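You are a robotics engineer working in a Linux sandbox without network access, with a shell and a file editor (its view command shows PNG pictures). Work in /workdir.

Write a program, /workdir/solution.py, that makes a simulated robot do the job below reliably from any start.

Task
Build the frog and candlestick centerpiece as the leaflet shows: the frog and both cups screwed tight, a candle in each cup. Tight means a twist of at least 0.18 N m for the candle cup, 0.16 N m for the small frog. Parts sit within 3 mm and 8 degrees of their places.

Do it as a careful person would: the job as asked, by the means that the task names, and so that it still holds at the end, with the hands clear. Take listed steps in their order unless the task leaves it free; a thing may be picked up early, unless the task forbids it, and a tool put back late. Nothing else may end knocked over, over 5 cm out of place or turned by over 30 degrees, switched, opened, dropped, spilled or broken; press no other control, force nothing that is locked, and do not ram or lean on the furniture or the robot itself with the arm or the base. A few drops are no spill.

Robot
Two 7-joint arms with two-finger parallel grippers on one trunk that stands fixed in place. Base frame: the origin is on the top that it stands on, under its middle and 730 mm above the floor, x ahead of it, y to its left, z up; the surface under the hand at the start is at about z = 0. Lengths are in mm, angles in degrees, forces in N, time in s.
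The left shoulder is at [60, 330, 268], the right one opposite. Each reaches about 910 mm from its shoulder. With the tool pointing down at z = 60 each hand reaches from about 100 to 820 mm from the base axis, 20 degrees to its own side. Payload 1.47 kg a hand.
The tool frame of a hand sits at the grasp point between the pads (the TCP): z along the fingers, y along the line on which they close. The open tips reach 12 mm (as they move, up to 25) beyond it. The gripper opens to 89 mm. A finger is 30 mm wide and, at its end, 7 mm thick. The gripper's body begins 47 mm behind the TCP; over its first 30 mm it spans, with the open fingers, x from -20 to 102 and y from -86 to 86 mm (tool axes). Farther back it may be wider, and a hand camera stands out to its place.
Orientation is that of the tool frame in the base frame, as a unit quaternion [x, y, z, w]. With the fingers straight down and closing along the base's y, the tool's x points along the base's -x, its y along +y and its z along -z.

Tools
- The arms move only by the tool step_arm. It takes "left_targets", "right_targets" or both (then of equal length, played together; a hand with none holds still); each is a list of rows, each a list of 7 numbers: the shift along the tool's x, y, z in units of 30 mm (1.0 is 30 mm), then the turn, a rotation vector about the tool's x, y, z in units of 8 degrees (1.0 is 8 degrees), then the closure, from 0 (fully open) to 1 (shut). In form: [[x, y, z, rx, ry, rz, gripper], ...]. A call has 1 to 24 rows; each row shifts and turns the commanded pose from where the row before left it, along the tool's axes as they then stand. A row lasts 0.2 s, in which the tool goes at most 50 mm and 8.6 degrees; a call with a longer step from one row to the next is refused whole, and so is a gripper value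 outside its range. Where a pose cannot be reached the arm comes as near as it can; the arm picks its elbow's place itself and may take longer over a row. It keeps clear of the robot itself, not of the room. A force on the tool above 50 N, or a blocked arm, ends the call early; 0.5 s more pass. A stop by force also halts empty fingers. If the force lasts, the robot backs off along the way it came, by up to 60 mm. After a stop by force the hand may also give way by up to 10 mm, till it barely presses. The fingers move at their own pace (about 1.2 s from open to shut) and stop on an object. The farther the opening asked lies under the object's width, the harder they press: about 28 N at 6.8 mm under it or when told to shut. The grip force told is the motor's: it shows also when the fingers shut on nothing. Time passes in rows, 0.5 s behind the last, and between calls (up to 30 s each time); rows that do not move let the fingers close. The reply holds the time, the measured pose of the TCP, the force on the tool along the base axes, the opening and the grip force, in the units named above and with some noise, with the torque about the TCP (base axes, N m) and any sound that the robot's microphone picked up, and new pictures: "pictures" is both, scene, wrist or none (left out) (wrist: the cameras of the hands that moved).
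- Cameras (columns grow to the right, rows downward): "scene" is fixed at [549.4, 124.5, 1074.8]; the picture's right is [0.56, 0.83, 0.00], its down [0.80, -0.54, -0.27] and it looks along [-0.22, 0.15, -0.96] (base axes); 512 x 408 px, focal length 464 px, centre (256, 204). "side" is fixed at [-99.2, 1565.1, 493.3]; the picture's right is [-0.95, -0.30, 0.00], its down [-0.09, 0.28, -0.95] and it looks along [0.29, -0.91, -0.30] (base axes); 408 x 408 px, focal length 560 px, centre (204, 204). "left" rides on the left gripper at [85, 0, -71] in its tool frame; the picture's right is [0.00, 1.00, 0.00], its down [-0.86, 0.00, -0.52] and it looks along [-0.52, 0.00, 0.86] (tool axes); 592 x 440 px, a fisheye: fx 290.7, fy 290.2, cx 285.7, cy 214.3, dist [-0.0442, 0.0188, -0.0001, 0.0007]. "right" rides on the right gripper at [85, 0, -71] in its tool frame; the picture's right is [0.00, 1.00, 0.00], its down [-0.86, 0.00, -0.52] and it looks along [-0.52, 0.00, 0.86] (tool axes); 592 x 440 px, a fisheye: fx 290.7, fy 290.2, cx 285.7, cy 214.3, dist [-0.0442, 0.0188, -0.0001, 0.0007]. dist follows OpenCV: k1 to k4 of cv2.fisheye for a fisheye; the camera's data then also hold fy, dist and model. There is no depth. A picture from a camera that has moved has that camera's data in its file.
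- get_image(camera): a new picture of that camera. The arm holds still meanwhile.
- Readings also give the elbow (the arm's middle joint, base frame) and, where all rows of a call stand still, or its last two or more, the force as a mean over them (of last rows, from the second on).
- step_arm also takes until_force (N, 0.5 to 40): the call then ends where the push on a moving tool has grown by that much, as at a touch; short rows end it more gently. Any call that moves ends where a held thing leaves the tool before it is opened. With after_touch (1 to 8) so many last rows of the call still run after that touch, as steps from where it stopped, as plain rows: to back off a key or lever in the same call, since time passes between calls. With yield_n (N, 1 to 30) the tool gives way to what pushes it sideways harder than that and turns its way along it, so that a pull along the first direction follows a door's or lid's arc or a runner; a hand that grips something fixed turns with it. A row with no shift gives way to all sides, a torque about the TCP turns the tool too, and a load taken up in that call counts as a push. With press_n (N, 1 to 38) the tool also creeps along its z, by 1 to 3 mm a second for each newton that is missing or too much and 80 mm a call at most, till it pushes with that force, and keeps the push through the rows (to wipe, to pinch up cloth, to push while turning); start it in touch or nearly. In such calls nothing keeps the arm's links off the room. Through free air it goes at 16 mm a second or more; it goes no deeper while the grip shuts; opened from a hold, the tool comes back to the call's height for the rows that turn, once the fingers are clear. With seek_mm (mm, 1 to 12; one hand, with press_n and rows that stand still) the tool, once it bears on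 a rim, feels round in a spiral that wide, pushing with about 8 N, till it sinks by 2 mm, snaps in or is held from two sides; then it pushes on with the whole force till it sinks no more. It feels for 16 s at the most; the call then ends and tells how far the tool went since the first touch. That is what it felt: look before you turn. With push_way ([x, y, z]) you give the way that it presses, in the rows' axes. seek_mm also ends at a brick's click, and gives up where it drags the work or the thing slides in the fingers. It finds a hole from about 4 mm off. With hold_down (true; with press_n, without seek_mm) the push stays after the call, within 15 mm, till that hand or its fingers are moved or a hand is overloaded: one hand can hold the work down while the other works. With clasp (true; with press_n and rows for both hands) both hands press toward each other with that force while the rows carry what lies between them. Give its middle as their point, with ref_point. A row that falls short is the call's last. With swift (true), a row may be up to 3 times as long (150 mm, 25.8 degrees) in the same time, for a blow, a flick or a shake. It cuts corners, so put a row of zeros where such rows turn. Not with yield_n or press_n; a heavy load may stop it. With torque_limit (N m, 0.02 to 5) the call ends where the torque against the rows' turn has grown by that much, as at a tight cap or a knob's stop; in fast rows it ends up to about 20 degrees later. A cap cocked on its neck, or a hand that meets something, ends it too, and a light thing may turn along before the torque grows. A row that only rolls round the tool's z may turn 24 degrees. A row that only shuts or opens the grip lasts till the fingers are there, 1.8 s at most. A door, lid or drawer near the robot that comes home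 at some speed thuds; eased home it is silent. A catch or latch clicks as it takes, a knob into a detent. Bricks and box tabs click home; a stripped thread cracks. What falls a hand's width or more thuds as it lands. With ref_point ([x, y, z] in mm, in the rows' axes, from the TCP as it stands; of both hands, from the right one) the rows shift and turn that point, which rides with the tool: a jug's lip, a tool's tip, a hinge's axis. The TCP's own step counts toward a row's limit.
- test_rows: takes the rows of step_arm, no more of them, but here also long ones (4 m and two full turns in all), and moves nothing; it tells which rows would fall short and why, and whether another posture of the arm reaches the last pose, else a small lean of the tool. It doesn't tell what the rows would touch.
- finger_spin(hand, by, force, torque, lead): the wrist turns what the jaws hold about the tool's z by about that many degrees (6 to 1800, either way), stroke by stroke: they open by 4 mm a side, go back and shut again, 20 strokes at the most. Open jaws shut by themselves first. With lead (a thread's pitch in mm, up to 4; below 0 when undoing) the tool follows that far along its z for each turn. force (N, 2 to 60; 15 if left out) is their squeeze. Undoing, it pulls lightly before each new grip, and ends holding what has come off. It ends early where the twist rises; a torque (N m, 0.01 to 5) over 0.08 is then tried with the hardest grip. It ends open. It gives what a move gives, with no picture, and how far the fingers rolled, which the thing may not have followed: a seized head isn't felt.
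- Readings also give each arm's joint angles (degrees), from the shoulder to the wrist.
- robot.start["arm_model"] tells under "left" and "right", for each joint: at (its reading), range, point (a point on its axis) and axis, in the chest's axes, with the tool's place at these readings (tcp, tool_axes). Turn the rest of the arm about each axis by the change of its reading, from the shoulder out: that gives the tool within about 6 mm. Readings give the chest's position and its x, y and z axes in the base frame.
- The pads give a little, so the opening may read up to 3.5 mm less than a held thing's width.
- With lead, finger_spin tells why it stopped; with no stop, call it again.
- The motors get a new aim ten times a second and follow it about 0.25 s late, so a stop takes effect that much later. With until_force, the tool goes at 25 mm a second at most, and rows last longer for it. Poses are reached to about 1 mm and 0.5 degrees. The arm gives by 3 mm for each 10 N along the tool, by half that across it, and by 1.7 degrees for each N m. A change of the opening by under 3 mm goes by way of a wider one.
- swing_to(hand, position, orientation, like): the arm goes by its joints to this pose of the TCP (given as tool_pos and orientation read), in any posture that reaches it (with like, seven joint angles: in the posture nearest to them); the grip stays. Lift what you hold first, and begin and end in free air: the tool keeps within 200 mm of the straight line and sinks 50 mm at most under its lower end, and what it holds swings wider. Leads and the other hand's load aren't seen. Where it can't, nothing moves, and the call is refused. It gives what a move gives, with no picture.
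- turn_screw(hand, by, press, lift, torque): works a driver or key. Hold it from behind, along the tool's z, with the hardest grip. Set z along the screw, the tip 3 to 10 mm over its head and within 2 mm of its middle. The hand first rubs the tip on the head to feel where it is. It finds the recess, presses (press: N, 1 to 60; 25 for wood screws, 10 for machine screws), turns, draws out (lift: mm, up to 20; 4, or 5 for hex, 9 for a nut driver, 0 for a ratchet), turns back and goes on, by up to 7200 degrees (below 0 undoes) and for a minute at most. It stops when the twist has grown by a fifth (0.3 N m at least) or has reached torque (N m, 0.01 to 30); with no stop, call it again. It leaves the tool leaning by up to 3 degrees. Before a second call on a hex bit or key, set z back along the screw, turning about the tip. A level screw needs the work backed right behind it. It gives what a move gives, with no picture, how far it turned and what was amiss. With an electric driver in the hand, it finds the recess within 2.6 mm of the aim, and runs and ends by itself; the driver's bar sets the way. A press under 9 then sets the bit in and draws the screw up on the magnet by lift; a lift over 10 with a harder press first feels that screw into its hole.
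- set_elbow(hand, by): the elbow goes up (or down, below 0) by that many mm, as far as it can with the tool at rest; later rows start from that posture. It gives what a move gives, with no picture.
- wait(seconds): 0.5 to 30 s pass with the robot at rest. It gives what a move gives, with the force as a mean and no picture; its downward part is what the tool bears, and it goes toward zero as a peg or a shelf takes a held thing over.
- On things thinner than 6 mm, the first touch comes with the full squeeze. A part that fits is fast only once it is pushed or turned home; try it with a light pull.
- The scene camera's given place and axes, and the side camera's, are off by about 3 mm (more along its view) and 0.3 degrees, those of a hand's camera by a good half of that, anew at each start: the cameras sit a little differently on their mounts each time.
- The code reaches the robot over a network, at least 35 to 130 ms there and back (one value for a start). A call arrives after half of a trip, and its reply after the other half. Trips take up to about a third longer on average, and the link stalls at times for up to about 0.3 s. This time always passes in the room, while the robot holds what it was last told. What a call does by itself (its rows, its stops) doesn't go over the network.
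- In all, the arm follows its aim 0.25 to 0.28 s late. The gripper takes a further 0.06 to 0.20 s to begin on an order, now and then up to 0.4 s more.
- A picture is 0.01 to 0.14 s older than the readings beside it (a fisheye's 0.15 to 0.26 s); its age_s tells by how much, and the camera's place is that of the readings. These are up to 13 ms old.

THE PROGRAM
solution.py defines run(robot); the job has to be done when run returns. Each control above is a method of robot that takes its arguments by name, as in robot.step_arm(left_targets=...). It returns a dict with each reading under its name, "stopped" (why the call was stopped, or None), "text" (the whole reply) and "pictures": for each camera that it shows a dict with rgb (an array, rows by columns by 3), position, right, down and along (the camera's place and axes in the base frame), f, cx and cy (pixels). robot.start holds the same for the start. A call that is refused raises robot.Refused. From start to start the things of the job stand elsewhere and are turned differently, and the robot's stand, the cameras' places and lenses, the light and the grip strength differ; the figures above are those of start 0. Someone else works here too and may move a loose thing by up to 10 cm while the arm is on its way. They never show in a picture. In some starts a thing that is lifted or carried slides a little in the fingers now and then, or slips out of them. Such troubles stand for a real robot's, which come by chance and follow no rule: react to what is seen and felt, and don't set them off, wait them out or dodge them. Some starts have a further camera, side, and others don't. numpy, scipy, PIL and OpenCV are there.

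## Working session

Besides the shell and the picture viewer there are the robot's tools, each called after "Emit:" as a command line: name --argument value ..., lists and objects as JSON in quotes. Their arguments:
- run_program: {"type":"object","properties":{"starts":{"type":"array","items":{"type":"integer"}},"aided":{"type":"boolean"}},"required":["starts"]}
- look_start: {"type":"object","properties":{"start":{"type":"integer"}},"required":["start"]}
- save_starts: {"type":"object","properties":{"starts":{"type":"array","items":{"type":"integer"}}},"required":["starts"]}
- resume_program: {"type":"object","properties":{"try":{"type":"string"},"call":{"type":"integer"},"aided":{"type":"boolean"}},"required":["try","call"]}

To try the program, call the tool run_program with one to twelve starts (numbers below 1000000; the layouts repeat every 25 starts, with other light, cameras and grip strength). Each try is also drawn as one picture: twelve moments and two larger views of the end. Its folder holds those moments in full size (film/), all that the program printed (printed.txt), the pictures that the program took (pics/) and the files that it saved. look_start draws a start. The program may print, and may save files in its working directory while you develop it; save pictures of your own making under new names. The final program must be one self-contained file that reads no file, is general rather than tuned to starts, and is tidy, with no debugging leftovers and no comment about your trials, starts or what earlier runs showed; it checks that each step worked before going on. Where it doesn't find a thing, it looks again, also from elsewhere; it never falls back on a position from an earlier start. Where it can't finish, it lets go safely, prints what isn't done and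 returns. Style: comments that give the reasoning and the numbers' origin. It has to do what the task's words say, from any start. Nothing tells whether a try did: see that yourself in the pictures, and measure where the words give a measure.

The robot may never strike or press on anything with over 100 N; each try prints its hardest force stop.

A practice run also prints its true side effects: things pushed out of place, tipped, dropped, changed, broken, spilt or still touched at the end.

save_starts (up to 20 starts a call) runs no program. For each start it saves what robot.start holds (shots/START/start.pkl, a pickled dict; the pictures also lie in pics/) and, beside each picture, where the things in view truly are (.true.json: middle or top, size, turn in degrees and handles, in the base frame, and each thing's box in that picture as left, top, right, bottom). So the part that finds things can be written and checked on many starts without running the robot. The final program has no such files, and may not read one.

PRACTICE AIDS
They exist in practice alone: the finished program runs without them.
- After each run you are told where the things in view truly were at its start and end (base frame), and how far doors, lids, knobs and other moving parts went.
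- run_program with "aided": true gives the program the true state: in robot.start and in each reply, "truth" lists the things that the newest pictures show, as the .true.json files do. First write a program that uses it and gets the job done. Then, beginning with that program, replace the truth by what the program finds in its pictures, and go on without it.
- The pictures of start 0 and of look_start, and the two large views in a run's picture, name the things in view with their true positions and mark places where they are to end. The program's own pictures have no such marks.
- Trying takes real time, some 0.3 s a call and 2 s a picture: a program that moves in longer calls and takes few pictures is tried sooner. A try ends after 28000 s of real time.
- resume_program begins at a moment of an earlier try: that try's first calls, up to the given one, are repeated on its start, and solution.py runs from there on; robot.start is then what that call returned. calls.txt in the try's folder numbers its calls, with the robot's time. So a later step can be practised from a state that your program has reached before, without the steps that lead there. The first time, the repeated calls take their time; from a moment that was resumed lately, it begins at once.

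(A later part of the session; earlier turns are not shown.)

```bash
cd /workdir && cat src/p2_find.py src/p3_table.py
```

```text
# ------------------------------------------------------------------------------ finding things


FAIR_FIT = 0.45  # the right part in the right place scores 0.6 to 0.9, a bare patch under 0.3
SHOULDERS = {"left": np.array([60.0, 330.0, 0.0]), "right": np.array([60.0, -330.0, 0.0])}


class Part:
    """A loose part. foot is the middle of its underside; place stays the same while it isn't moved."""

    def __init__(self, name, foot, score=0.0):
        self.name, self.foot, self.score = name, np.array(foot, float), score
        self.place = self.foot.copy()


def on_table(point):
    """Within the arms' reach, and not on the feet of the camera pole (radius 50) or the arms (63)."""
    return (-80 < point[0] < 760 and abs(point[1]) < 1000 and apart(point, [0, 0]) > 62
            and all(apart(point, shoulder) > 72 for shoulder in SHOULDERS.values()))


def guesses(view, names):
    """(name, foot) for each patch of colour that has about the size of such a part."""
    for colour in {KINDS[name].colour for name in names}:
        mask = cv2.morphologyEx(((view.colour(colour) > 0.5) & (view.usable > 0)).astype(np.uint8),
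                                cv2.MORPH_OPEN, np.ones((3, 3)))
        _, _, stats, middles = cv2.connectedComponentsWithStats(mask)
        for area, middle in zip(stats[1:, cv2.CC_STAT_AREA], middles[1:]):
            for name in (name for name in names if KINDS[name].colour == colour and area >= 25):
                # The shaded side of a white part takes on the table's colour; its top stays white.
                foot = view.on_level(middle, HEIGHT[name] * (0.7 if colour == "white" else 0.5)) * [1, 1, 0]
                if not on_table(foot) or not in_view(view, name, foot, 0.5):
                    continue
                pixels = view.project(view.outline(name, foot)[0])
                ratio = area / cv2.contourArea(pixels.astype(np.float32))
                around = middle + 1.35 * (pixels - middle)
                if (0.15 if colour == "white" else 0.45) < ratio < 1.6 and view.colour("wood", around).mean() > 0.3:
                    yield name, foot


def in_view(view, name, foot, share=0.7):
    """Whether that much of the part shows, large enough and from more than 25 degrees above."""
    sight = view.position - foot
    far = np.linalg.norm(sight)
    if far > 2.4 * view.lens["f"] or sight[2] < 0.42 * far:
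        return False
    return view.sees(view.project(circles(KINDS[name].profile, foot, count=8))).mean() >= share


def colour_fit(view, name, foot, axis=UP):
    """How well the part's colour fills its outline and ends there."""
    pixels = view.project(view.outline(name, foot, axis)[0])
    middle = view.project(foot + HEIGHT[name] / 2 * axis)
    spokes = pixels - middle
    inside = np.concatenate([middle + share * spokes for share in (0.45, 0.65, 0.85)])
    outside = pixels + 0.1 * spokes + 2 * unit(spokes)
    filled, spilt = (view.colour(KINDS[name].colour, p[view.sees(p)]).sum() / max(view.sees(p).sum(), 1)
                     for p in (inside, outside))
    return (min(1, 1.6 * filled) if KINDS[name].colour == "white" else filled) - spilt


def fit_part(views, name, foot, span):
    """The upright part that best explains the nearest views; its score is 1 for a perfect fit."""
    views = sorted((view for view in views if in_view(view, name, foot)),
                   key=lambda view: np.linalg.norm(view.position - foot) / view.lens["f"])[:6]
    if not views:
        return Part(name, foot)
    for span in (span, 2):
        step, shares = match([(view, *part_edges(view, name, foot)) for view in views], LEVEL_SHIFTS, [span] * 2)
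        foot = foot + [*step, 0]
    scores = sorted(((share + colour_fit(view, name, foot)) / 2 for view, share in zip(views, shares)), reverse=True)
    # Some views are hidden by other things, so only the better ones count.
    return Part(name, foot, np.mean(scores[:max(2, len(scores) - 2)]))


def sight_parts(views, names):
    """Every place where one of these parts may stand, best first."""
    tried, parts = [], []
    for view in views:
        for name, foot in guesses(view, names):
            if all(name != other or apart(foot, at) > 8 for other, at in tried):
                parts.append(fit_part(views, name, foot, 16 if KINDS[name].colour == "white" else 10))
                tried += [(name, foot), (name, parts[-1].foot)]
    return sorted((part for part in parts if part.score > 0.3 and on_table(part.foot)),
                  key=lambda part: -part.score)


def take_stock(sighted, names):
    """One part for each name, no two in one place, so that together they fit best. Some kinds look
    alike from afar (collar and stem, frog and ball); knowing how many there are tells them apart."""
    places, table = [], []
    for part in sorted(sighted, key=lambda part: -part.score):
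        index = next((i for i, place in enumerate(places) if apart(place, part.foot) < 25), len(places))
        if index == len(places):
            places.append(part.foot)
            table.append({})
        table[index].setdefault(part.name, part)
    scores = np.array([[row[name].score if name in row else 0 for name in names] for row in table])
    pairs = zip(*linear_sum_assignment(scores.reshape(-1, len(names)), maximize=True))
    return [table[i][names[j]] for i, j in pairs if scores[i, j] > FAIR_FIT]


class Calibration:
    """Works out how each wrist camera sits on its mount. A bore is a sharp dark spot at a known
    height; its rays from different poses meet only if the mount is right."""

    def __init__(self, hands):
        self.hands, self.places, self.sightings = hands, [], []

    def add(self, view, part):
        top = part.foot + HEIGHT[part.name] * UP
        sight = view.position - top
        if not (view.hand and part.name in THREADED and np.linalg.norm(sight) < min(480, 1.7 * sight[2])
                and in_view(view, part.name, part.foot, 0.6) and view.sees(view.project(top))):
            return
        rough, _ = match([(view, *part_edges(view, part.name, part.foot))], LEVEL_SHIFTS, [8, 8])
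        pixel = find_bore(view, part.name, part.foot + [*rough, 0])
        if pixel is not None:
            if not any(place is part.place for place in self.places):
                self.places.append(part.place)
            index = next(i for i, place in enumerate(self.places) if place is part.place)
            ray = view.axes @ view.rays(pixel)
            self.sightings.append((self.hands.index(view.hand), index, view.tcp, view.tool, ray, top[2]))

    def solve(self):
        if not self.sightings:
            return
        side, index, tcp, tool, ray, height = map(np.array, zip(*self.sightings))
        first = np.array(self.places)[:, :2]
        # The data sheet's errors: about 1.5 mm across the view, twice that along it, 0.2 degrees.
        prior = np.zeros((6, 6))
        prior[:3, :3], prior[3:, 3:] = CAMERA_AXES / [[1.5], [1.5], [3.5]], np.eye(3) / 0.2

        def misfit(unknown):
            mounts, moves = unknown[:12].reshape(2, 6), unknown[12:].reshape(-1, 2)
            tops = np.column_stack([(first + moves)[index], height])
            local = np.einsum("ni,nij->nj", tops - tcp, tool) - CAMERA_AT - mounts[side, :3]
            seen = unit(np.einsum("ni,nij->nj", local, spin(mounts[:, 3:])[side])) @ CAMERA_AXES.T
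            # A bore's middle is found to a quarter of a pixel, which is 0.001 rad.
            return np.concatenate([(seen - ray).ravel() / 0.001, (mounts @ prior.T).ravel(), moves.ravel() / 20])

        begin = np.concatenate([*(hand.mount for hand in self.hands), np.zeros(first.size)])
        solved = least_squares(misfit, begin, loss="soft_l1").x
        for hand, mount in zip(self.hands, solved[:12].reshape(2, 6)):
            hand.mount = mount


# The table as a map with 4 mm cells, as far as the arms reach.
CELL = 4
GROUND = np.stack(np.meshgrid(np.arange(-148.0, 850, CELL), np.arange(-1100.0, 1100, CELL), 0, indexing="ij"), -1)[:, :, 0]


def table_map(views):
    """For each cell: whether any view saw bare wood there, and what share of them did (0.5: unseen)."""
    most, total, count = np.zeros((3, *GROUND.shape[:2]), np.float32)
    for view in views:
        pixels, sight = view.project(GROUND), view.position - GROUND
        far = np.linalg.norm(sight, axis=-1)
        seen = view.sees(pixels) & (far < 2.4 * view.lens["f"]) & (sight[..., 2] > 0.42 * far)
        wood = seen * view.sample(cv2.blur(view.colour("wood").astype(np.float32), (3, 3)), pixels)
        most, total, count = np.maximum(most, wood), total + wood, count + seen
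    return [np.where(count > 0, wood, 0.5).astype(np.float32) for wood in (most, total / np.maximum(count, 1))]


class Base:
    """The three-rod base and what is on its rods. Its long axis, at yaw, points to the tall rod."""

    def __init__(self, middle, yaw, stacks):
        self.middle, self.yaw, self.stacks = np.array(middle, float), yaw, stacks

    def rod(self, rod, height):
        return self.middle + RODS[rod][0] * heading(self.yaw) + height * UP

    def layers(self, rod):
        """(name, height of its underside) for each part on a rod."""
        height = BASE_SIZE[2]
        for name in self.stacks[rod]:
            yield name, height - CUP_DEPTH * (name == "candle")
            height += HEIGHT[name]

    def stack_top(self, rod):
        return max([BASE_SIZE[2]] + [height + HEIGHT[name] for name, height in self.layers(rod)])

    def seat(self, rod):
        """Height at which the next part comes to rest."""
        return self.stack_top(rod) - CUP_DEPTH * (self.stacks[rod][-1:] == ["candle cup"])

    def top(self, rod):
        return max(RODS[rod][1], self.stack_top(rod))

    def block_edges(self, view):
        """A side of the block that faces the camera ends at the table, the others end on top.
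        Blur makes the dark block look 1 mm smaller all round."""
        points, ways = [], []
        for quarter in range(4):
            out, along = heading(self.yaw + 90 * quarter), heading(self.yaw + 90 * quarter + 90)
            depth, length = BASE_SIZE[quarter % 2] / 2 - 1, BASE_SIZE[1 - quarter % 2] / 2 - 5
            height = 0 if (view.position - self.middle) @ out > depth else BASE_SIZE[2]
            for at in np.linspace(-length, length, 16 + 12 * (quarter % 2)):
                points.append(self.middle + depth * out + at * along + height * UP)
                ways.append(along)
        return np.array(points), np.array(ways)

    def rod_edges(self, view, rod, lowest):
        points = self.rod(rod, np.arange(RODS[rod][1] - 2, lowest, -6)[:, None])
        side = ROD_RADIUS * unit(np.cross(UP, self.rod(rod, 0) - view.position))
        return np.concatenate([points + side, points - side]), np.tile(UP, (2 * len(points), 1))

    def models(self, view):
        """Two sets of edges for match: what shows of the block, and of the rods and their parts."""
        covered = np.zeros_like(view.usable)

        def showing(points, ways):
            free = view.sample(covered, view.project(points)) == 0
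            return points[free], ways[free]

        above = [self.rod_edges(view, rod, self.stack_top(rod) + 15) for rod in RODS]
        parts = [(name, self.rod(rod, height)) for rod in RODS for name, height in self.layers(rod)]
        for name, foot in sorted(parts, key=lambda part: np.linalg.norm(part[1] - view.position)):
            if name != "frog":  # the only part that isn't round
                above.append(showing(*view.outline(name, foot, count=24)))
            view.paint(covered, name, foot, UP, 1)
        return [(view, *showing(*self.block_edges(view))), (view, *map(np.concatenate, zip(*above)))]

    def refit(self, views, span):
        """The base that fits these views best near this one, and how well. A shift along the block
        keeps its long sides in place, so the worse of the two sets of edges counts double."""
        base = self
        for span in (span, 1.5):
            middle = base.middle
            motions = LEVEL_SHIFTS + [lambda points: np.radians(np.cross(UP, points - middle))]
            step, shares = match([model for view in views for model in base.models(view)], motions, [span, span, span / 3])
            base = Base(middle + [*step[:2], 0], base.yaw + step[2], self.stacks)
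        return base, (np.sort(shares.reshape(-1, 2)) @ [2 / 3, 1 / 3]).max()


def find_patch(wood, size, yaws, open_back=False):
    """Middle and angle of the rectangle that best covers the map's wood and has wood round it."""
    cells, best = np.stack(np.mgrid[-66:67, -66:67], -1) * CELL, (0.55, None)
    for yaw in yaws:
        beyond = cells @ turn("z", yaw)[:2, :2]
        behind = open_back & (beyond[..., 0] > size[0] / 2)
        beyond = (np.abs(beyond) - np.array(size[:2]) / 2).max(-1)
        inside, round_it = beyond < 0, (beyond > 0) & (beyond < 24) & ~behind
        scores = cv2.filter2D(wood, -1, round_it / round_it.sum() - inside / inside.sum())
        if scores.max() > best[0]:
            best = scores.max(), (GROUND[np.unravel_index(scores.argmax(), scores.shape)], yaw)
    return best[1]


def find_base(views, stacks):
    patch = find_patch(table_map(views)[0], BASE_SIZE, range(0, 180, 3))
    if patch is None:
        return None
    near = sorted((view for view in views if view.hand), key=lambda view: apart(view.position, patch[0]))[:8]
    fits = [Base(patch[0], patch[1] + half, stacks).refit(near, 8) for half in (0, 180)]

    def tall_rod_shows(fit):
        """Only the tall rod fills the stretch between the short rod's tip and its own."""
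        return sum(match([(view, *fit[0].rod_edges(view, "tall", RODS["short"][1] + 6))], LEVEL_SHIFTS, [2, 2])[1][0] ** 4
                   for view in views)

    return max(fits, key=(lambda fit: fit[1]) if stacks["tall"] else tall_rod_shows)[0]


# ------------------------------------------------------------------------------ keeping clear

LEAFLET = (170, 420, 270)  # depth of its stand, width, height; the sheet leans back by 30 degrees


def hand_shape(opening):
    """The hand as balls (x, y, z, radius) in the tool frame, after the side camera's pictures."""
    tip, half = finger_tip(opening), opening / 2
    balls = [(85, 0, -82, 25), (62, 0, -105, 10), (45, 0, -125, 10),  # the camera and its arm
             (-38, 0, -115, 25), (-38, 0, -140, 25),  # the box opposite
             (0, 0, -170, 45), (0, 0, -210, 45), (0, 0, -255, 55)]  # the wrist
    for side in (-1, 1):
        balls += [(x, side * (half + 3.5 + back / 13), tip - 3.5 - back, 3.5 + back / 13)
                  for x in (-11.5, -4, 4, 11.5) for back in range(0, 45, 7)]
        balls += [(0, side * (half + out), tip - back, 12) for out, back in ((8, 55), (20, 65), (31, 76), (29, 90))]
        balls += [(0, side * y, z, radius) for y, z, radius in ((10, -67, 20), (32, -67, 20), (22, -100, 32), (15, -135, 34))]
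    return np.array(balls, float)


def outside(*gaps):
    """Distance from a box or cylinder, given the gaps along its axes; below 0 inside."""
    gaps = np.broadcast_arrays(*gaps)
    return np.linalg.norm(np.maximum(gaps, 0), axis=0) + np.minimum(np.max(gaps, axis=0), 0)


def cell_of(points):
    index = np.round((points[..., :2] - GROUND[0, 0, :2]) / CELL).astype(int)
    return tuple(np.clip(index[..., i], 0, GROUND.shape[i] - 1) for i in (0, 1))


def disc(radius):
    return cv2.getStructuringElement(cv2.MORPH_ELLIPSE, (2 * (radius // CELL) + 1,) * 2)


class Table:
    """What is known of the work top: the base, what is on its rods, loose parts and all else."""

    def __init__(self, views, base, parts):
        self.base, self.parts = base, parts
        wood = table_map(views)[1]
        self.leaflets, rest = [], np.where(GROUND[..., 0] > base.middle[0] + 70, wood, 1)
        while len(self.leaflets) < 4 and (patch := find_patch(rest, LEAFLET, range(-30, 31, 2), True)):
            self.leaflets.append(patch)
            rest[np.abs(GROUND[..., 1] - patch[0][1]) < 260] = 1
        # What is left when the known things are taken off the map is another kit. Its board looks
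        # like the table, but shows by its studs, which stand 55 mm apart and 20 mm from its edge.
        specks = (wood < 0.7) & (self.gaps(GROUND + 5 * UP, None) > 45)
        board = cv2.morphologyEx(specks.astype(np.uint8), cv2.MORPH_CLOSE, disc(32))
        self.clutter = cv2.dilate(cv2.morphologyEx(board, cv2.MORPH_OPEN, disc(40)), disc(24)) > 0
        self.bare = cv2.erode((wood > 0.8).astype(np.uint8), disc(36)) > 0

    def posts(self, ignore):
        """(place, radius, height) of every upright round thing but the one being worked on."""
        posts = [(part.foot, RADIUS[part.name], HEIGHT[part.name]) for part in self.parts if part is not ignore]
        for rod in (rod for rod in RODS if rod != ignore):
            at = self.base.rod(rod, 0)
            posts.append((at, ROD_RADIUS, RODS[rod][1]))
            posts += [(at, RADIUS[name], height + HEIGHT[name]) for name, height in self.base.layers(rod)]
        return posts

    def gaps(self, points, hand, ignore=None):
        """Distance from each point to the nearest thing."""
        x, y, z = np.moveaxis(points, -1, 0)
        posts = self.posts(ignore) + [([0, 0], 52, 80)]  # the camera pole's foot
        for shoulder in SHOULDERS.values():
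            posts += [(shoulder, 66, 20), (shoulder, 50, 330)]
        gaps = [outside(np.hypot(x - at[0], y - at[1]) - radius, z - top) for at, radius, top in posts]
        # The idle arm's shoulder bulges to one side or another; the pole has a bracket and leans back.
        gaps += [outside(np.hypot(x - at[0], y - at[1]) - 125, 160 - z)
                 for side, at in SHOULDERS.items() if hand and side != hand.side]
        gaps.append(outside(np.abs(x + 15) - 95, np.abs(y) - 33, np.abs(z - 95) - 22))
        gaps.append(np.hypot(x + 0.24 * np.maximum(z - 110, 0), y) - 22)
        local = np.moveaxis((points - self.base.middle) @ turn("z", self.base.yaw), -1, 0)
        gaps.append(outside(np.abs(local[0]) - BASE_SIZE[0] / 2, np.abs(local[1]) - BASE_SIZE[1] / 2, z - BASE_SIZE[2]))
        for middle, yaw in self.leaflets:
            back, across, _ = np.moveaxis((points - middle) @ turn("z", yaw), -1, 0)
            sheet = 0.5 * z - 0.866 * (back + LEAFLET[0] / 2)
            gaps.append(outside(sheet, np.abs(across) - LEAFLET[1] / 2, z - LEAFLET[2]))
        if self.leaflets:  # the stands back on to the wall and its sill
            gaps.append(max(middle[0] for middle, _ in self.leaflets) + LEAFLET[0] / 2 - x + 40 * ramp(z, 230, 200))
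        return np.min(gaps, axis=0)

    def clearance(self, hand, positions, axes, shape, ignore=None):
        """For each pose, the hand's least gap to anything. Coming down on clutter counts as a
        narrow gap only, since its outline is a guess."""
        balls = positions[..., None, :] + shape[:, :3] @ np.swapaxes(axes, -1, -2)
        least = (self.gaps(balls, hand, ignore) - shape[:, 3]).min(-1)
        cluttered = (self.clutter[cell_of(balls)] & (balls[..., 2] - shape[:, 3] < 35)).mean(-1)
        return np.minimum(least, 15) - 12 * cluttered

    def free_spots(self, near):
        """Bare places with room all round to set a part down, nearest first."""
        spots = GROUND[::5, ::5][(self.bare & ~self.clutter)[::5, ::5]]
        room = self.gaps(spots + 5 * UP, None)
        return spots[np.argsort(np.linalg.norm(spots - near, axis=1) / 15 - np.minimum(room, 75))]
```

```bash
cd /workdir && cat src/p4_hand.py
```

```text
# ------------------------------------------------------------------------------------- the arms

MOST_TWIST = 130  # the last joint ends at 175, and the elbow's swing adds up to 40 to it


class Setback(Exception):
    """A move did not go as planned; the step is begun afresh."""


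def tool_axes(yaw, lean=0.0):
    """The tool's axes with its camera toward yaw; a lean tips the wrist that way too."""
    return turn("z", yaw + 180) @ turn("y", -lean) @ DOWN


def blend(start, end, stride):
    """Poses along a straight move, at most stride mm and 8 degrees apart."""
    rotation = spin_of(start[1].T @ end[1])
    count = max(1, int(np.ceil(max(np.linalg.norm(end[0] - start[0]) / stride, np.linalg.norm(rotation) / 8))))
    return [(start[0] + share * (end[0] - start[0]), start[1] @ spin(share * rotation))
            for share in np.arange(1, count + 1) / count]


class Hand:
    """One arm. aim is its commanded pose, from which the rows of the next call count."""

    def __init__(self, robot, side):
        self.robot, self.side, self.shoulder = robot, side, SHOULDERS[side]
        self.outward = np.sign(self.shoulder[1])
        self.mount, self.load = np.zeros(6), None
        self.read(robot.start, resync=True)
        self.closure = 1 - min(self.opening / 89, 1)

    def read(self, reply, resync):
        self.position, self.force = (np.array(reply[f"{self.side}_{key}"]) for key in ("tool_pos", "ft_force"))
        self.twist = self.outward * reply[f"{self.side}_joint angles"][6]  # the arms are mirror images
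        self.axes = Rotation.from_quat(reply[f"{self.side}_orientation"]).as_matrix()
        self.opening = reply[f"{self.side}_opening"]
        self.stopped = reply["stopped"] or ("out of reach" if "out of reach" in reply["text"] else None)
        if resync or self.stopped:
            self.aim = self.position, self.axes

    def rows(self, poses):
        return [[*(axes.T @ (position - start) / 30).tolist(), *(spin_of(axes.T @ turned) / 8).tolist(), self.closure]
                for (start, axes), (position, turned) in zip([self.aim, *poses], poses)]

    def follow(self, poses, **options):
        """Moves through the poses. True if a touch, or anything else, ended the move early."""
        for first in range(0, len(poses), 24):
            some = poses[first:first + 24]
            reply = self.robot.step_arm(**{f"{self.side}_targets": self.rows(some)}, pictures="none", **options)
            self.aim = some[-1]
            # After these, as after a stop, the arm takes its measured pose for the commanded one.
            self.read(reply, resync="press_n" in options or "yield_n" in options)
            if self.stopped:
                return True
        return False

    def go(self, position, axes=None, stride=45, rest=0, **options):
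        end = position, self.aim[1] if axes is None else axes
        return self.follow(blend(self.aim, end, stride) + [end] * rest, **options)

    def settle(self, position, axes, within=0.4, **options):
        """A move ends up to 4 mm off; a few small corrections bring that under half a millimetre."""
        for _ in range(4):
            error, twist = self.position - position, spin_of(axes.T @ self.axes)
            if np.abs(error).max() < within and np.abs(twist).max() < 0.6:
                break
            self.aim = position + 0.7 * error, axes @ spin(0.7 * twist)
            if self.go(position, axes, **options):
                return True
        self.aim = position, axes
        return False

    def open_to(self, opening):
        self.closure = float(np.clip(1 - opening / 89, 0, 1))

    def fingers(self, opening):
        self.open_to(opening)
        self.follow([self.aim])

    def look(self):
        return View(self.robot.get_image(camera=self.side)["pictures"][self.side], self)

    def round_shoulder(self, azimuth, radius, height, twist):
        """A pose with the fingers down; twist 0 has the camera facing away from the shoulder."""
        return self.shoulder + radius * heading(azimuth) + height * UP, tool_axes(azimuth + twist)

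    def polar(self, pose):
        azimuth = bearing(pose[0] - self.shoulder)
        return np.array([azimuth, apart(pose[0], self.shoulder), pose[0][2], wrap(bearing(pose[1][:, 0]) - azimuth)])

    def arc(self, end, pace=1.0):
        """Poses round the shoulder to an upright pose, so that the wrist never passes close to it
        and the last joint turns the way that it can. A pace over 1 turns the wrist late."""
        first, last = self.polar(self.aim), self.polar(end)
        first[3] = self.twist + wrap(first[3] - self.twist)
        shares = np.linspace(0, 1, 200)[:, None]
        path = first + np.column_stack([shares, shares, shares, shares ** pace]) * (last - first)
        places = self.shoulder + path[:, 1:2] * heading(path[:, 0]) + path[:, 2:3] * UP
        places[:, 0] = np.minimum(places[:, 0], max(self.aim[0][0], end[0][0], 450))  # short of the leaflets
        yaws = path[:, 0] + path[:, 3]
        effort = np.cumsum([0, *np.maximum(np.linalg.norm(np.diff(places, axis=0), axis=1) / 45, np.abs(np.diff(yaws)) / 7.5)])
        marks = np.linspace(0, effort[-1], int(effort[-1]) + 2)[1:]
        return [(np.array([np.interp(mark, effort, column) for column in places.T]), tool_axes(np.interp(mark, effort, yaws)))
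                for mark in marks]

    def reaches(self, positions, axes):
        """By test_rows, the wrist (280 mm behind the TCP) must stay 205 mm from the shoulder's axis,
        and the joint before it (76 mm inboard) within 650 mm of the shoulder."""
        wrist = positions - 280 * axes[..., 2] - self.shoulder
        radius = np.hypot(wrist[..., 0], wrist[..., 1])
        return (radius > 205) & (np.hypot(radius - 76, wrist[..., 2] - 268) < 650) & (wrist[..., 0] > -0.45 * radius)

    def can_follow(self, poses):
        return "every row" in self.robot.test_rows(**{f"{self.side}_targets": self.rows(poses)})["text"]
```

```bash
cd /workdir && cat src/p5_job.py
```

```text
# -------------------------------------------------------------------------------------- the job

# A held part: the middle of its underside in the tool frame, and the lean that sets it upright.
Load = namedtuple("Load", "name foot lean")
# How a hand gets to its work: gate is a pose at carrying height, hover is where it takes a look.
Way = namedtuple("Way", "score hand gate hover goal load")

TIGHT = {"frog": 0.16, "candle cup": 0.18}  # N m, from the task
LIGHT_TOUCH = 3  # seven times the force reading's noise


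class GiveUp(Exception):
    """The job can't be finished."""


def grasp(name, lean):
    """How a part sits in the fingers when it is taken off the table at this lean. A leaning finger
    is lowest at one corner (15 mm from its middle), so the part is taken 6 mm inside that corner."""
    kind = KINDS[name]
    pad = np.array([9 * np.sign(lean), 0, finger_tip(kind.width)])
    height = kind.reach + 6 * abs(np.sin(np.radians(lean)))
    return Load(name, pad - height * tool_axes(0, lean).T @ UP, lean)


def wide(name):
    """An opening with 7 mm to spare on each side."""
    return 2 * RADIUS[name] + 14


class Job:
    def __init__(self, robot):
        self.robot, self.hands = robot, [Hand(robot, side) for side in SHOULDERS]
        self.calibration, self.table, self.busy = Calibration(self.hands), None, None

    # ---- getting about

    def carrying_height(self, load=None):
        """30 mm between the tallest thing and the finger tips, or the rim of a tilted load."""
        tallest = max(self.table.base.top(rod) for rod in RODS) if self.table else 0
        return max(270, tallest + 30 + (load.foot[2] + 12 if load else 25))

    def park(self, hand):
        hand.go(np.array([*hand.aim[0][:2], max(hand.aim[0][2], self.carrying_height(hand.load))]))
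        twist = np.clip(hand.twist, -90, 90)
        self.travel(hand, hand.round_shoulder(90 * hand.outward, 380, 340, twist))

    def call_up(self, hand):
        """One arm works at a time; the other waits out at its side."""
        if self.busy not in (None, hand):
            self.park(self.busy)
        self.busy = hand

    def roomiest_arc(self, hand, gate):
        arcs = [hand.arc(gate, pace) for pace in (1, 0.5, 2, 0.25, 4)]
        if self.table is None:
            return arcs[0]
        shape = hand_shape(hand.opening)
        return max(arcs, key=lambda arc: self.table.clearance(hand, *map(np.array, zip(*arc)), shape).min())

    def travel(self, hand, gate, rest=0):
        if hand.follow(self.roomiest_arc(hand, gate) + [gate] * rest):
            raise Setback(hand.stopped)

    def ways(self, hand, load, target, back, ignore, twists=range(-MOST_TWIST, MOST_TWIST + 1, 10)):
        """Every way for this hand to bring a load's foot to target, scored by the room it leaves.
        Rods are come at from straight above; the table along the fingers, from back mm away."""
        azimuth, twists = bearing(target - hand.shoulder), np.array(twists)
        axes = np.array([tool_axes(azimuth + twist, load.lean) for twist in twists])
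        goals = target - axes @ load.foot
        hovers = goals + back * (UP if ignore in RODS else -axes[..., 2])
        usable = hand.reaches(goals, axes) & hand.reaches(hovers, axes)
        if not usable.any():
            return []
        twists, axes, goals, hovers = twists[usable], axes[usable], goals[usable], hovers[usable]
        height = self.carrying_height(load)
        out = (hovers - hand.shoulder) * [1, 1, 0]
        radius = np.clip(np.linalg.norm(out, axis=1, keepdims=True), 240, 70 + np.sqrt(650 ** 2 - (height + 12) ** 2))
        gates = hand.shoulder + radius * unit(out) + np.maximum(hovers[:, 2:], height) * UP
        gates[:, 0] = np.minimum(gates[:, 0], 560)  # the sill is at carrying height
        stations = [(gates + share * (hovers - gates), np.array([tool_axes(azimuth + twist, share * load.lean) for twist in twists]))
                    for share in (0, 0.35, 0.7)] + [(hovers + share * (goals - hovers), axes) for share in (0, 0.4, 0.7, 1)]
        rim = circles([(RADIUS[load.name], 3)], load.foot, axes[0].T @ UP, 8)
        shape = np.vstack([hand_shape(wide(load.name)), np.column_stack([rim, np.full(8, -6)])])
        room = self.table.clearance(hand, *map(np.array, zip(*stations)), shape, ignore).min(0)
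        scores = room + np.minimum(room - 3, 0) * 3 - np.abs(twists) / 60 - abs(load.lean) / 4
        return [Way(score, hand, (gate, tool_axes(azimuth + twist)), (hover, turned), (goal, turned), load)
                for score, twist, gate, hover, goal, turned in zip(scores, twists, gates, hovers, goals, axes)]

    def approach(self, ways):
        """Takes the best way that the arm can really follow as far as its hover pose."""
        for way in sorted(ways, key=lambda way: -way.score)[:25]:
            hand = way.hand
            if way.score < -20:
                break
            self.call_up(hand)
            if hand.can_follow(self.roomiest_arc(hand, way.gate)[::-3][::-1] + [way.hover, way.goal]):
                if hand.load is None:
                    hand.open_to(wide(way.load.name))
                hand.go(np.array([*hand.aim[0][:2], max(hand.aim[0][2], self.carrying_height(hand.load))]))
                self.travel(hand, way.gate)
                guard = {"until_force": 2 * LIGHT_TOUCH} if way.score < 3 else {}
                if hand.go(*way.hover, rest=2, **guard):
                    self.withdraw(way, hover=False)
                    raise Setback(hand.stopped)
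                return way
        raise Setback("no way there")

    def withdraw(self, way, hover=True):
        hand = way.hand
        if hover:
            hand.go(way.hover[0], stride=20)
        hand.go(way.gate[0], tool_axes(bearing(hand.aim[1][:, 0])))

    # ---- looking

    def sweep(self, hands):
        """Pictures of the whole table: each hand swings out and back with its camera turned to
        one side and then to the other, so that every spot is seen from several directions."""
        views = []
        for hand in hands:
            self.call_up(hand)
            twist, azimuths = 90 * np.sign(hand.twist or 1), [90, 55, 20, -15, -50]
            if hand.load is None:
                hand.open_to(89)
            for azimuth, turned in ([(azimuth, twist) for azimuth in azimuths] + [(-50, 0)]
                                    + [(azimuth, -twist) for azimuth in azimuths[::-1]]):
                self.travel(hand, hand.round_shoulder(azimuth * hand.outward, 380, self.carrying_height() + 20, turned), rest=2)
                views.append(hand.look())
        return views

    def survey(self):
        for hand in self.hands:
            hand.go(np.array([*hand.position[:2], 340]))
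        for hand in sorted(self.hands, key=lambda hand: -hand.outward * hand.polar(hand.aim)[0]):
            self.park(hand)
        names = [name for name, _ in STEPS]
        views = [View(self.robot.get_image(camera="scene")["pictures"]["scene"])] + self.sweep(self.hands)
        sighted = sight_parts(views, set(names))
        for part in take_stock(sighted, names):
            for view in views:
                self.calibration.add(view, part)
        self.calibration.solve()
        for view in views[1:]:
            view.remount(view.hand.mount)
        base = find_base(views, {rod: [] for rod in RODS})
        if base is None:
            raise GiveUp("the base was not found")
        self.table = Table(views, base, take_stock([fit_part(views, part.name, part.foot, 6) for part in sighted], names))

    def unclaimed(self, views, name, least, but=None):
        """The best-fitting part of this kind that isn't on the list already."""
        for part in sight_parts(views, [name]):
            if part.score > least and all(apart(part.foot, other.foot) > 22 for other in self.table.parts if other is not but):
                if self.table.gaps(part.foot + 5 * UP, None, but) > 0:
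                    return part
        return None

    def check_neighbours(self, view, target):
        """Someone may have moved a part near the hand's way. True if one is now elsewhere."""
        moved = False
        for index, part in enumerate(self.table.parts):
            if part is not target and apart(part.foot, view.tcp) < 200 and in_view(view, part.name, part.foot, 0.9):
                if fit_part([view], part.name, part.foot, 5).score < 0.3:
                    found = self.unclaimed([view], part.name, 0.6, part)
                    if found and 8 < apart(found.foot, part.foot) < 130:
                        self.table.parts[index], moved = found, True
        return moved

    def look_round(self, near):
        """Pictures of a place from three sides."""
        hand = min(self.hands, key=lambda hand: abs(apart(near, hand.shoulder) - 350))
        self.call_up(hand)
        if hand.load is None:
            hand.open_to(89)
        azimuth = np.clip(bearing(near - hand.shoulder) * hand.outward, -60, 100) * hand.outward
        radius = np.clip(apart(near, hand.shoulder) - 40, 280, 480)
        views, side = [], np.sign(hand.twist or 1)
        for twist in (100 * side, 0, -100 * side):
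            self.travel(hand, hand.round_shoulder(azimuth, radius, self.carrying_height(hand.load), twist), rest=2)
            views.append(hand.look())
        return views

    def look_for(self, name, near):
        views = self.look_round(near)
        part = self.unclaimed(views, name, 0.55) or self.unclaimed(views + self.sweep(self.hands), name, 0.55)
        if part is None:
            raise GiveUp(f"the {name} was not found")
        self.table.parts.append(part)

    def track_base(self, view):
        """Screwing and feeling push the base about a little. False if it is gone."""
        base = self.table.base
        fits = [base.refit([view], 6)]
        if fits[0][1] < 0.55:
            fits += [Base(base.middle + along * heading(base.yaw), base.yaw + turned, base.stacks).refit([view], 6)
                     for along in (-12, 0, 12) for turned in range(-16, 17, 4)]
        fit, score = max(fits, key=lambda fit: fit[1])
        if score > FAIR_FIT:
            self.table.base = fit
        return score > FAIR_FIT

    def look_for_base(self):
        old = self.table.base
        views = self.look_round(old.middle)
        base = find_base(views, old.stacks) or find_base(views + self.sweep(self.hands), old.stacks)
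        if base is None:
            raise GiveUp("the base was not found")
        self.table.base = base

    def locate(self, view, part, span):
        """A part's place from one close picture, by its bore where it has one; None if it is gone."""
        seen = fit_part([view], part.name, part.foot, span)
        if seen.score < FAIR_FIT:
            return None
        if apart(seen.foot, part.foot) > 4:
            part.place = seen.foot.copy()
        part.foot = seen.foot
        self.calibration.add(view, part)
        pixel = find_bore(view, part.name, part.foot) if part.name in THREADED else None
        if pixel is not None:
            part.foot = view.on_level(pixel, HEIGHT[part.name]) * [1, 1, 0]
        return part.foot

    def still_there(self, view, part):
        """In the hand's shade colours are unsure. 40 % or more of a part's edge shows, under 5 % without it."""
        self.calibration.add(view, part)
        return match([(view, *part_edges(view, part.name, part.foot))], LEVEL_SHIFTS, [4, 4])[1][0] > 0.22

    # ---- taking and setting down

    def rod_ways(self, hand, load, rod):
        if load.name in SCREWED and abs(load.lean) > 2:
            return []
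        lowest = self.lowest(load, rod)
        back = self.table.base.top(rod) + 60 - lowest
        if load.name in SCREWED:  # the wrist begins wound up, so that it can start the thread in one go
            return self.ways(hand, load, self.table.base.rod(rod, lowest), back, rod, [100, 110, 120])
        return self.ways(hand, load, self.table.base.rod(rod, lowest), back, rod)

    def lowest(self, load, rod):
        """How low the load can be taken: to its seat, or till the rod's tip is 4 mm from the palm."""
        return max(self.table.base.seat(rod), RODS[rod][1] - (load.foot[2] + 43))

    def pick(self, name, rod):
        table, ways, parts = self.table, [], {}
        for hand in self.hands:
            for lean in (0, 10, 15, 20, 25, -10, -15, -20, -25):
                load = grasp(name, lean)
                # Setting a part down on the way is a detour, and so is a change of arms.
                cost = 8 * (not self.rod_ways(hand, load, rod)) + (hand is not self.busy)
                for part in (part for part in table.parts if part.name == name):
                    for way in self.ways(hand, load, part.foot, HEIGHT[name] - KINDS[name].reach + 40, part):
                        ways.append(way._replace(score=way.score - cost))
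                        parts[id(ways[-1])] = part
                if lean == 0 and max((way.score for way in ways if way.hand is hand), default=0) > 11:
                    break
        way = self.approach(ways)
        hand, part, (goal, axes) = way.hand, parts[id(way)], way.goal
        planned, view = part.foot.copy(), hand.look()
        neighbour_moved = self.check_neighbours(view, part)
        if self.locate(view, part, 10) is None:
            self.withdraw(way, hover=False)
            table.parts.remove(part)
            moved = self.unclaimed([view], name, 0.55)
            if moved:
                table.parts.append(moved)
            else:
                self.look_for(name, planned)
            raise Setback(f"the {name} is not where it was")
        if neighbour_moved or apart(part.foot, planned) > 5:
            self.withdraw(way, hover=False)
            raise Setback("something has been moved")
        goal = goal + part.foot - planned
        if (hand.go(goal - 6 * axes[:, 2], axes, until_force=LIGHT_TOUCH)
                or hand.settle(goal, axes, 0.7, until_force=2 * LIGHT_TOUCH) or not self.still_there(hand.look(), part)):
            self.withdraw(way)
            raise Setback(f"the fingers did not get round the {name}")
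        hand.fingers(0)
        if abs(hand.opening - KINDS[name].width) > 4:
            hand.fingers(wide(name))
            self.withdraw(way)
            raise Setback(f"the {name} is not in the grip")
        # The jaws centre the part between them; along the pads it stays where it stood.
        hand.load = way.load._replace(foot=(part.foot - hand.position) @ hand.axes * [1, 0, 1])
        table.parts.remove(part)
        self.calibration.solve()
        hand.go(hand.aim[0] + 4 * UP)
        self.withdraw(way)
        self.check_load(hand)

    def check_load(self, hand):
        if hand.load and hand.opening < KINDS[hand.load.name].width - 6:
            name, hand.load = hand.load.name, None
            self.look_for(name, hand.position)
            raise Setback(f"the {name} slipped out")

    def set_down(self, hand, rod):
        """Stands the load on a free spot from where an upright hand can take it to its rod."""
        load, table = hand.load, self.table
        takers = [taker for taker in self.hands if self.rod_ways(taker, grasp(load.name, 0), rod)]
        spots = [spot for spot in table.free_spots(table.base.middle)
                 if any(250 < apart(spot, taker.shoulder) < 600 for taker in takers)
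                 and 250 < apart(spot, hand.shoulder) < 640 and spot[0] > 130]
        way = self.approach([way for spot in spots[:40:5] for way in self.ways(hand, load, spot, 50, None)])
        self.check_load(hand)
        goal, axes = way.goal
        if hand.go(goal + 8 * UP, until_force=LIGHT_TOUCH) or hand.settle(goal + 5 * UP, axes, 1, until_force=LIGHT_TOUCH):
            if hand.position[2] > goal[2] + 8:
                self.withdraw(way)
                raise Setback("the spot is not free")
        else:
            hand.go(goal - 6 * UP, stride=1.5, until_force=2)
        table.parts.append(Part(load.name, (hand.position + hand.axes @ load.foot) * [1, 1, 0]))
        hand.load = None
        hand.fingers(wide(load.name))
        self.withdraw(way)

    # ---- fitting

    def underside(self, hand):
        return (hand.position + hand.axes @ hand.load.foot)[2]

    def feel(self, hand, width):
        """Feels round for the hole from where the load bears on a rim, then pushes it in lightly."""
        hand.follow([hand.aim] * 3, press_n=5, seek_mm=width, push_way=(-hand.axes.T @ UP).tolist())

    def measure_load(self, hand, view):
        load = hand.load
        foot, axis = view.tcp + view.tool @ load.foot, view.tool @ tool_axes(0, load.lean).T @ UP
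        pad = view.tcp + view.tool[:, 2] * (finger_tip(KINDS[load.name].width) - 3)
        motions = [shift(view.tool[:, 0]), shift(view.tool[:, 2]), lambda points: np.radians(np.cross(view.tool[:, 1], points - pad))]
        step, share = match([(view, *part_edges(view, load.name, foot, axis))], motions, [4, 6, 8])
        view.paint(view.usable, load.name, foot, axis, 0)
        return step, share

    def fit(self, hand, ways, rod):
        table, name = self.table, hand.load.name
        way = self.approach(ways)
        self.check_load(hand)
        view = hand.look()
        self.measure_load(hand, view)
        if not self.track_base(view):
            self.withdraw(way, hover=False)
            self.look_for_base()
            raise Setback("the base is not where it was")
        axes, mouth = way.goal[1], table.base.top(rod)

        def holding_at(height):
            return table.base.rod(rod, height) - axes @ hand.load.foot

        if hand.go(holding_at(mouth + 9), axes, until_force=LIGHT_TOUCH) or hand.settle(holding_at(mouth + 4), axes, until_force=LIGHT_TOUCH):
            self.withdraw(way)
            raise Setback("something is in the way above the rod")
        view = hand.look()
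        self.measure_load(hand, view)
        if not self.track_base(view):
            self.withdraw(way)
            raise Setback("the base is not where it was")
        if apart(holding_at(0), hand.position) > 1.5:
            hand.settle(holding_at(mouth + 4), axes, until_force=LIGHT_TOUCH)
        if hand.go(holding_at(mouth - 8), stride=2, until_force=LIGHT_TOUCH) and self.underside(hand) > mouth - 3.2:
            self.feel(hand, 5)
        self.check_load(hand)
        if self.underside(hand) > mouth - 3:
            hand.go(hand.aim[0] + 10 * UP)
            self.withdraw(way)
            raise Setback(f"the {name} did not go on")
        if name in SCREWED:
            if not self.screw(hand):
                self.withdraw(way)
                raise Setback("the thread has not caught")
        else:
            lowest = self.lowest(hand.load, rod)
            drop = self.underside(hand) - lowest + 2 * (lowest == table.base.seat(rod))
            if drop > 2.5:
                hand.go(hand.aim[0] - drop * UP, stride=5, until_force=6, yield_n=1.5)
        hand.load = None
        hand.fingers(wide(name))
        hand.go(np.array([*hand.aim[0][:2], way.hover[0][2]]), stride=20, rest=2)
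        view = hand.look()
        self.sits(view, name, rod)
        table.base.stacks[rod].append(name)
        self.track_base(view)
        self.withdraw(way, hover=False)

    def screw(self, hand):
        start = hand.aim
        hand.follow([(start[0], start[1] @ turn("z", 10 * row)) for row in range(1, 23)],
                    press_n=4, torque_limit=0.15, yield_n=2)
        if not hand.go(hand.aim[0] + 4 * UP, stride=1, until_force=LIGHT_TOUCH):
            return False
        for _ in range(4):
            hand.read(self.robot.finger_spin(hand=hand.side, by=1800, force=15, torque=TIGHT[hand.load.name] + 0.08, lead=0.9), True)
            hand.open_to(hand.opening)
            if hand.stopped and "torque asked for" in hand.stopped:
                if hand.twist < -120:
                    hand.go(hand.aim[0], hand.aim[1] @ turn("z", -50))
                return True
        raise GiveUp("it does not get tight")

    def sits(self, view, name, rod):
        scores = {}
        for height in np.arange(self.table.base.seat(rod) - 12, self.table.base.top(rod), 3):
            foot = self.table.base.rod(rod, height)
            share = match([(view, *part_edges(view, name, foot))], LEVEL_SHIFTS, [0.7, 0.7])[1][0]
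            scores[height - self.table.base.seat(rod)] = (share + colour_fit(view, name, foot)) / 2
        return max(scores, key=scores.get), max(scores.values())

    def do_step(self, name, rod):
        for _ in range(10):
            hand = next((hand for hand in self.hands if hand.load), None)
            try:
                if hand is None:
                    if all(part.name != name for part in self.table.parts):
                        self.look_for(name, self.table.base.middle)
                    self.pick(name, rod)
                elif ways := self.rod_ways(hand, hand.load, rod):
                    return self.fit(hand, ways, rod)
                else:
                    self.set_down(hand, rod)
            except Setback as setback:
                print(f"{name}: {setback}; trying again")
                for hand in self.hands:
                    try:
                        self.check_load(hand)
                    except Setback:
                        pass
        raise GiveUp(f"the {name} could not be put on the {rod} rod")


def run(robot):
    job = Job(robot)
    try:
        job.survey()
        for name, rod in STEPS:
            job.do_step(name, rod)
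        job.park(job.busy)
        print("done")
    except (GiveUp, Setback) as trouble:
        print(trouble)
```

```bash
cd /workdir && cat trace.py wrap.py exp_torque.py vlib.py t_sheet.py; ls runs; nproc; free -g
```

```text
_ENTER = 'do_step pick fit set_down screw look_for look_for_base feel'.split()
_RESULT = 'approach locate measure_load sits unclaimed still_there'.split()

# ======== development wrapper (not part of the final program) ========
import pickle as _pk, time as _tm, traceback as _tb, builtins as _bi, sys as _sys
np.set_printoptions(precision=1, suppress=True, linewidth=200)
_S = dict(n=0, t=0.0, pics=0, depth=0, t0=_tm.time())
def _log(*a):
    with open('log.txt', 'a') as f: _bi.print('%4d %6.1f' % (_S['n'], _S['t']), *a, file=f)
def print(*a):
    _log('PRINT', *a); _bi.print('t=%.0f' % _S['t'], *a)
def _fmt(x):
    if isinstance(x, Part): return 'Part(%s %s %.2f)' % (x.name, x.foot[:2], x.score)
    if isinstance(x, Base): return 'Base(%s %.2f)' % (x.middle[:2], x.yaw)
    if isinstance(x, Way): return 'Way(%.1f %s goal %s yaw %.0f lean %.0f)' % (x.score, x.hand.side, x.goal[0], bearing(x.goal[1][:, 0]), x.load.lean)
    if isinstance(x, Hand): return x.side + ('' if x.load is None else '[%s %s %.1f]' % x.load)
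    if isinstance(x, View): return 'pic%s' % getattr(x, 'number', '?')
    if isinstance(x, (list, tuple)): return '(' + ', '.join(map(_fmt, x)) + ')' if len(x) < 7 else '[%d]' % len(x)
    if isinstance(x, (float, np.floating)): return '%.2f' % x
    if isinstance(x, np.ndarray) and x.size == 1: return '%.2f' % x.item()
    if isinstance(x, np.ndarray) and x.shape == (3, 3): return 'R'
    return str(x)
def _trace(owner, name, enter=False):
    f = getattr(owner, name) if owner else globals()[name]
    def g(*a, **k):
        txt = name + ' ' + ' '.join(_fmt(x) for x in a if not isinstance(x, Job))
        if enter: _log('>>', txt, '(real %.0f)' % (_tm.time() - _S['t0']) if name == 'do_step' else ''); return f(*a, **k)
        r = f(*a, **k); _log('  =', txt, '->', _fmt(r)); return r
    setattr(owner, name, g) if owner else globals().__setitem__(name, g)
class _Robot:
    def __init__(s, r): s.r = r; s.start = r.start; s.Refused = r.Refused
    def __getattr__(s, name):
        def call(**k):
            r = getattr(s.r, name)(**k); _S['n'] += 1; _S['t'] = r.get('time_s', _S['t'])
            if name == 'get_image': _S['truth'] = r.get('truth'); return r
            ex = [l[:230] for l in r['text'].split('\n') if l and not l.startswith(('left_', 'right_', 'chest', 'time_s', 'head pan', 'left joints allow', 'right joints allow'))]
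            if name == 'test_rows':
                if 'every row' not in r['text']: _log('   test', ex)
                return r
            side = k.get('hand') or ('left' if 'left_targets' in k else 'right')
            opts = {a: (b if not isinstance(b, list) else len(b)) for a, b in k.items() if a not in ('pictures', 'hand')}
            _S['tq'] = r[side + '_torque'][2]
            if side + '_tool_pos' in r:
                _log('   ', side[0], name[:4], ' '.join('%s=%s' % (a.replace(side + '_targets', 'n'), b) for a, b in opts.items()), np.array(r[side + '_tool_pos']), 'F', np.array(r[side + '_ft_force']),
                     'T%.2f' % r[side + '_torque'][2], 'op', r[side + '_opening'], r[side + '_finger_force'], 'q', np.array(r[side + '_joint angles']).round().astype(int)[[2, 6]], ex or '')
            return r
        return call
_view_init = View.__init__
def _vi(s, picture, hand=None):
    _view_init(s, picture, hand); _S['pics'] += 1; s.number = n = _S['pics']
    d = {k: v for k, v in picture.items() if k != 'rgb'}; d['png'] = cv2.imencode('.png', picture['rgb'])[1]; d['by'] = _sys._getframe(2).f_code.co_name; d['t'] = _S['t']; d['truth'] = _S.get('truth')
    if hand: d.update(cam=hand.side, tcp=hand.position, opening=hand.opening, mount=hand.mount, load=hand.load and tuple(hand.load))
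    J = _S.get('job')
    if J and J.table: d.update(base=(J.table.base.middle, J.table.base.yaw), stacks={k: list(v) for k, v in J.table.base.stacks.items()}, parts=[(p.name, p.foot) for p in J.table.parts])
    _pk.dump(d, open('v_%03d.pkl' % n, 'wb'))
View.__init__ = _vi
_job_init = Job.__init__
def _ji(s, r): _job_init(s, r); _S['job'] = s
Job.__init__ = _ji
for _n in _ENTER:
    if hasattr(Job, _n): _trace(Job, _n, True)
for _n in _RESULT:
    if hasattr(Job, _n): _trace(Job, _n)
_tb0 = Job.track_base
def _tb1(s, v):
    r = _tb0(s, v); _log('  = track', _fmt(v), r, _fmt(s.table.base), '%.2f' % s.table.base.refit([v], 1)[1], _truth(('three-rod base',))); return r
Job.track_base = _tb1
def _truth(names, near=None):
    return ['%s %s yaw %s tilt %s' % (t['name'], t['centre'], t.get('yaw'), t.get('tilt')) for t in (_S.get('truth') or []) if t['name'] in names and (near is None or apart(t['centre'], near) < 40)]
_ml0 = Job.measure_load
def _ml1(s, hand, v):
    for t in _S.get('truth') or []:
        if t['name'].endswith(hand.load.name) and np.linalg.norm(t['centre'] - hand.position) < 60:
            up = v.tool @ tool_axes(0, hand.load.lean).T @ UP
            _log('  TRUE in hand', t['name'], (np.array(t['centre']) - v.tcp - up * t['size'][2] / 2) @ v.tool - hand.load.foot, 'tilt', t.get('tilt'))
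    return _ml0(s, hand, v)
Job.measure_load = _ml1
_solve = Calibration.solve
def _so(s): _solve(s); _log('  mounts', *[np.array2string(h.mount, precision=2) for h in s.hands])
Calibration.solve = _so
_run = run
def run(robot):
    try: _run(_Robot(robot))
    except Exception: _log(_tb.format_exc()); raise
    finally: _log('real %.0f s' % (_tm.time() - _S['t0']))
_sc0 = Job.screw
def _sc1(s, hand):
    r = _sc0(s, hand)
    if r and not s.table.base.stacks['tall'][-1:] == ['candle cup']:
        hand.fingers(0); _log('  yaw %.2f' % bearing(hand.axes[:, 0]))
        for k in range(8):
            hand.follow([(hand.aim[0], hand.aim[1] @ turn('z', 0.5 * j)) for j in (1, 2, 2, 2)])
            _log('  yaw %.2f' % bearing(hand.axes[:, 0]))
            if abs(_S['tq']) > 0.33: break
    return r
Job.screw = _sc1
import pickle, cv2, numpy as np, glob, types, re
import dev
from dev import *
import _m as M
def raw(run, n):
    d = pickle.load(open('/workdir/runs/%s/v_%03d.pkl' % (run, n), 'rb')); d['rgb'] = cv2.imdecode(d.pop('png'), 1); return d
def load(run, n, mount=None):
    d = raw(run, n); h = None
    if 'cam' in d:
        h = types.SimpleNamespace(position=d['tcp'], opening=d['opening'], mount=d['mount'] if mount is None else mount, side=d['cam'], load=d['load'] and M.Load(*d['load']))
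    v = M.View({k: x for k, x in d.items() if k in ('rgb','position','right','down','along','f','fy','cx','cy','dist','model')}, h); v.d = d; v.rgb = d['rgb']; v.n = n
    return v
def count(run): return len(glob.glob('/workdir/runs/%s/v_*.pkl' % run))
def dots(im, px, col=(255,0,0), s=1):
    for p in px*s + (s-1)/2: cv2.circle(im, (int(round(p[0]*16)), int(round(p[1]*16))), 16, col, -1, cv2.LINE_AA, 4)
def sheet(ims, path, cols=3):
    h=max(i.shape[0] for i in ims); w=max(i.shape[1] for i in ims); rows=(len(ims)+cols-1)//cols
    out=np.zeros((rows*h, cols*w,3),np.uint8)
    for k,i in enumerate(ims): out[k//cols*h:k//cols*h+i.shape[0], k%cols*w:k%cols*w+i.shape[1]]=i
    cv2.imwrite(path, out[...,::-1])
def lab(im, t):
    im=im.copy(); cv2.putText(im,t,(4,16),0,0.5,(255,255,0),1,cv2.LINE_AA); return im
if __name__=='__main__':
    import sys
    run=sys.argv[1]; ns=[int(a) for a in sys.argv[2:]]
    sheet([lab(raw(run,n)['rgb'],'%s %d t=%.0f'%(run,n,raw(run,n)['t'])) for n in ns],'/workdir/view/s.png',2 if len(ns)<5 else 3)
from vlib import *
import sys
ims=[]
for a in sys.argv[1:]:
    run,n=a.split(':'); run=run if '_' in run else '021_start'+run
    ims.append(lab(raw(run,int(n))['rgb'],a))
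sheet(ims,'view/s.png',3 if len(ims)>4 else 2)
003_start0
004_start0
005_start0
006_start0
006_start17
006_start22
006_start24
006_start3
006_start6
007_start2
008_start0
009_start0
010_start0
011_start0
012_start0
013_start0
014_start0
015_start0
016_start0
017_start1
017_start10
017_start11
017_start12
017_start13
017_start14
017_start2
017_start4
017_start5
017_start7
017_start8
017_start9
018_start15
018_start16
018_start18
018_start19
018_start20
018_start21
018_start23
019_start0
019_start1
019_start2
020_start0
020_start1
021_start10
021_start11
021_start12
021_start13
021_start2
021_start3
021_start4
021_start5
021_start6
021_start7
021_start8
021_start9
2
               total        used        free      shared  buff/cache   available
Mem:               3           0           3           0           0           3
Swap:              0           0           0
```

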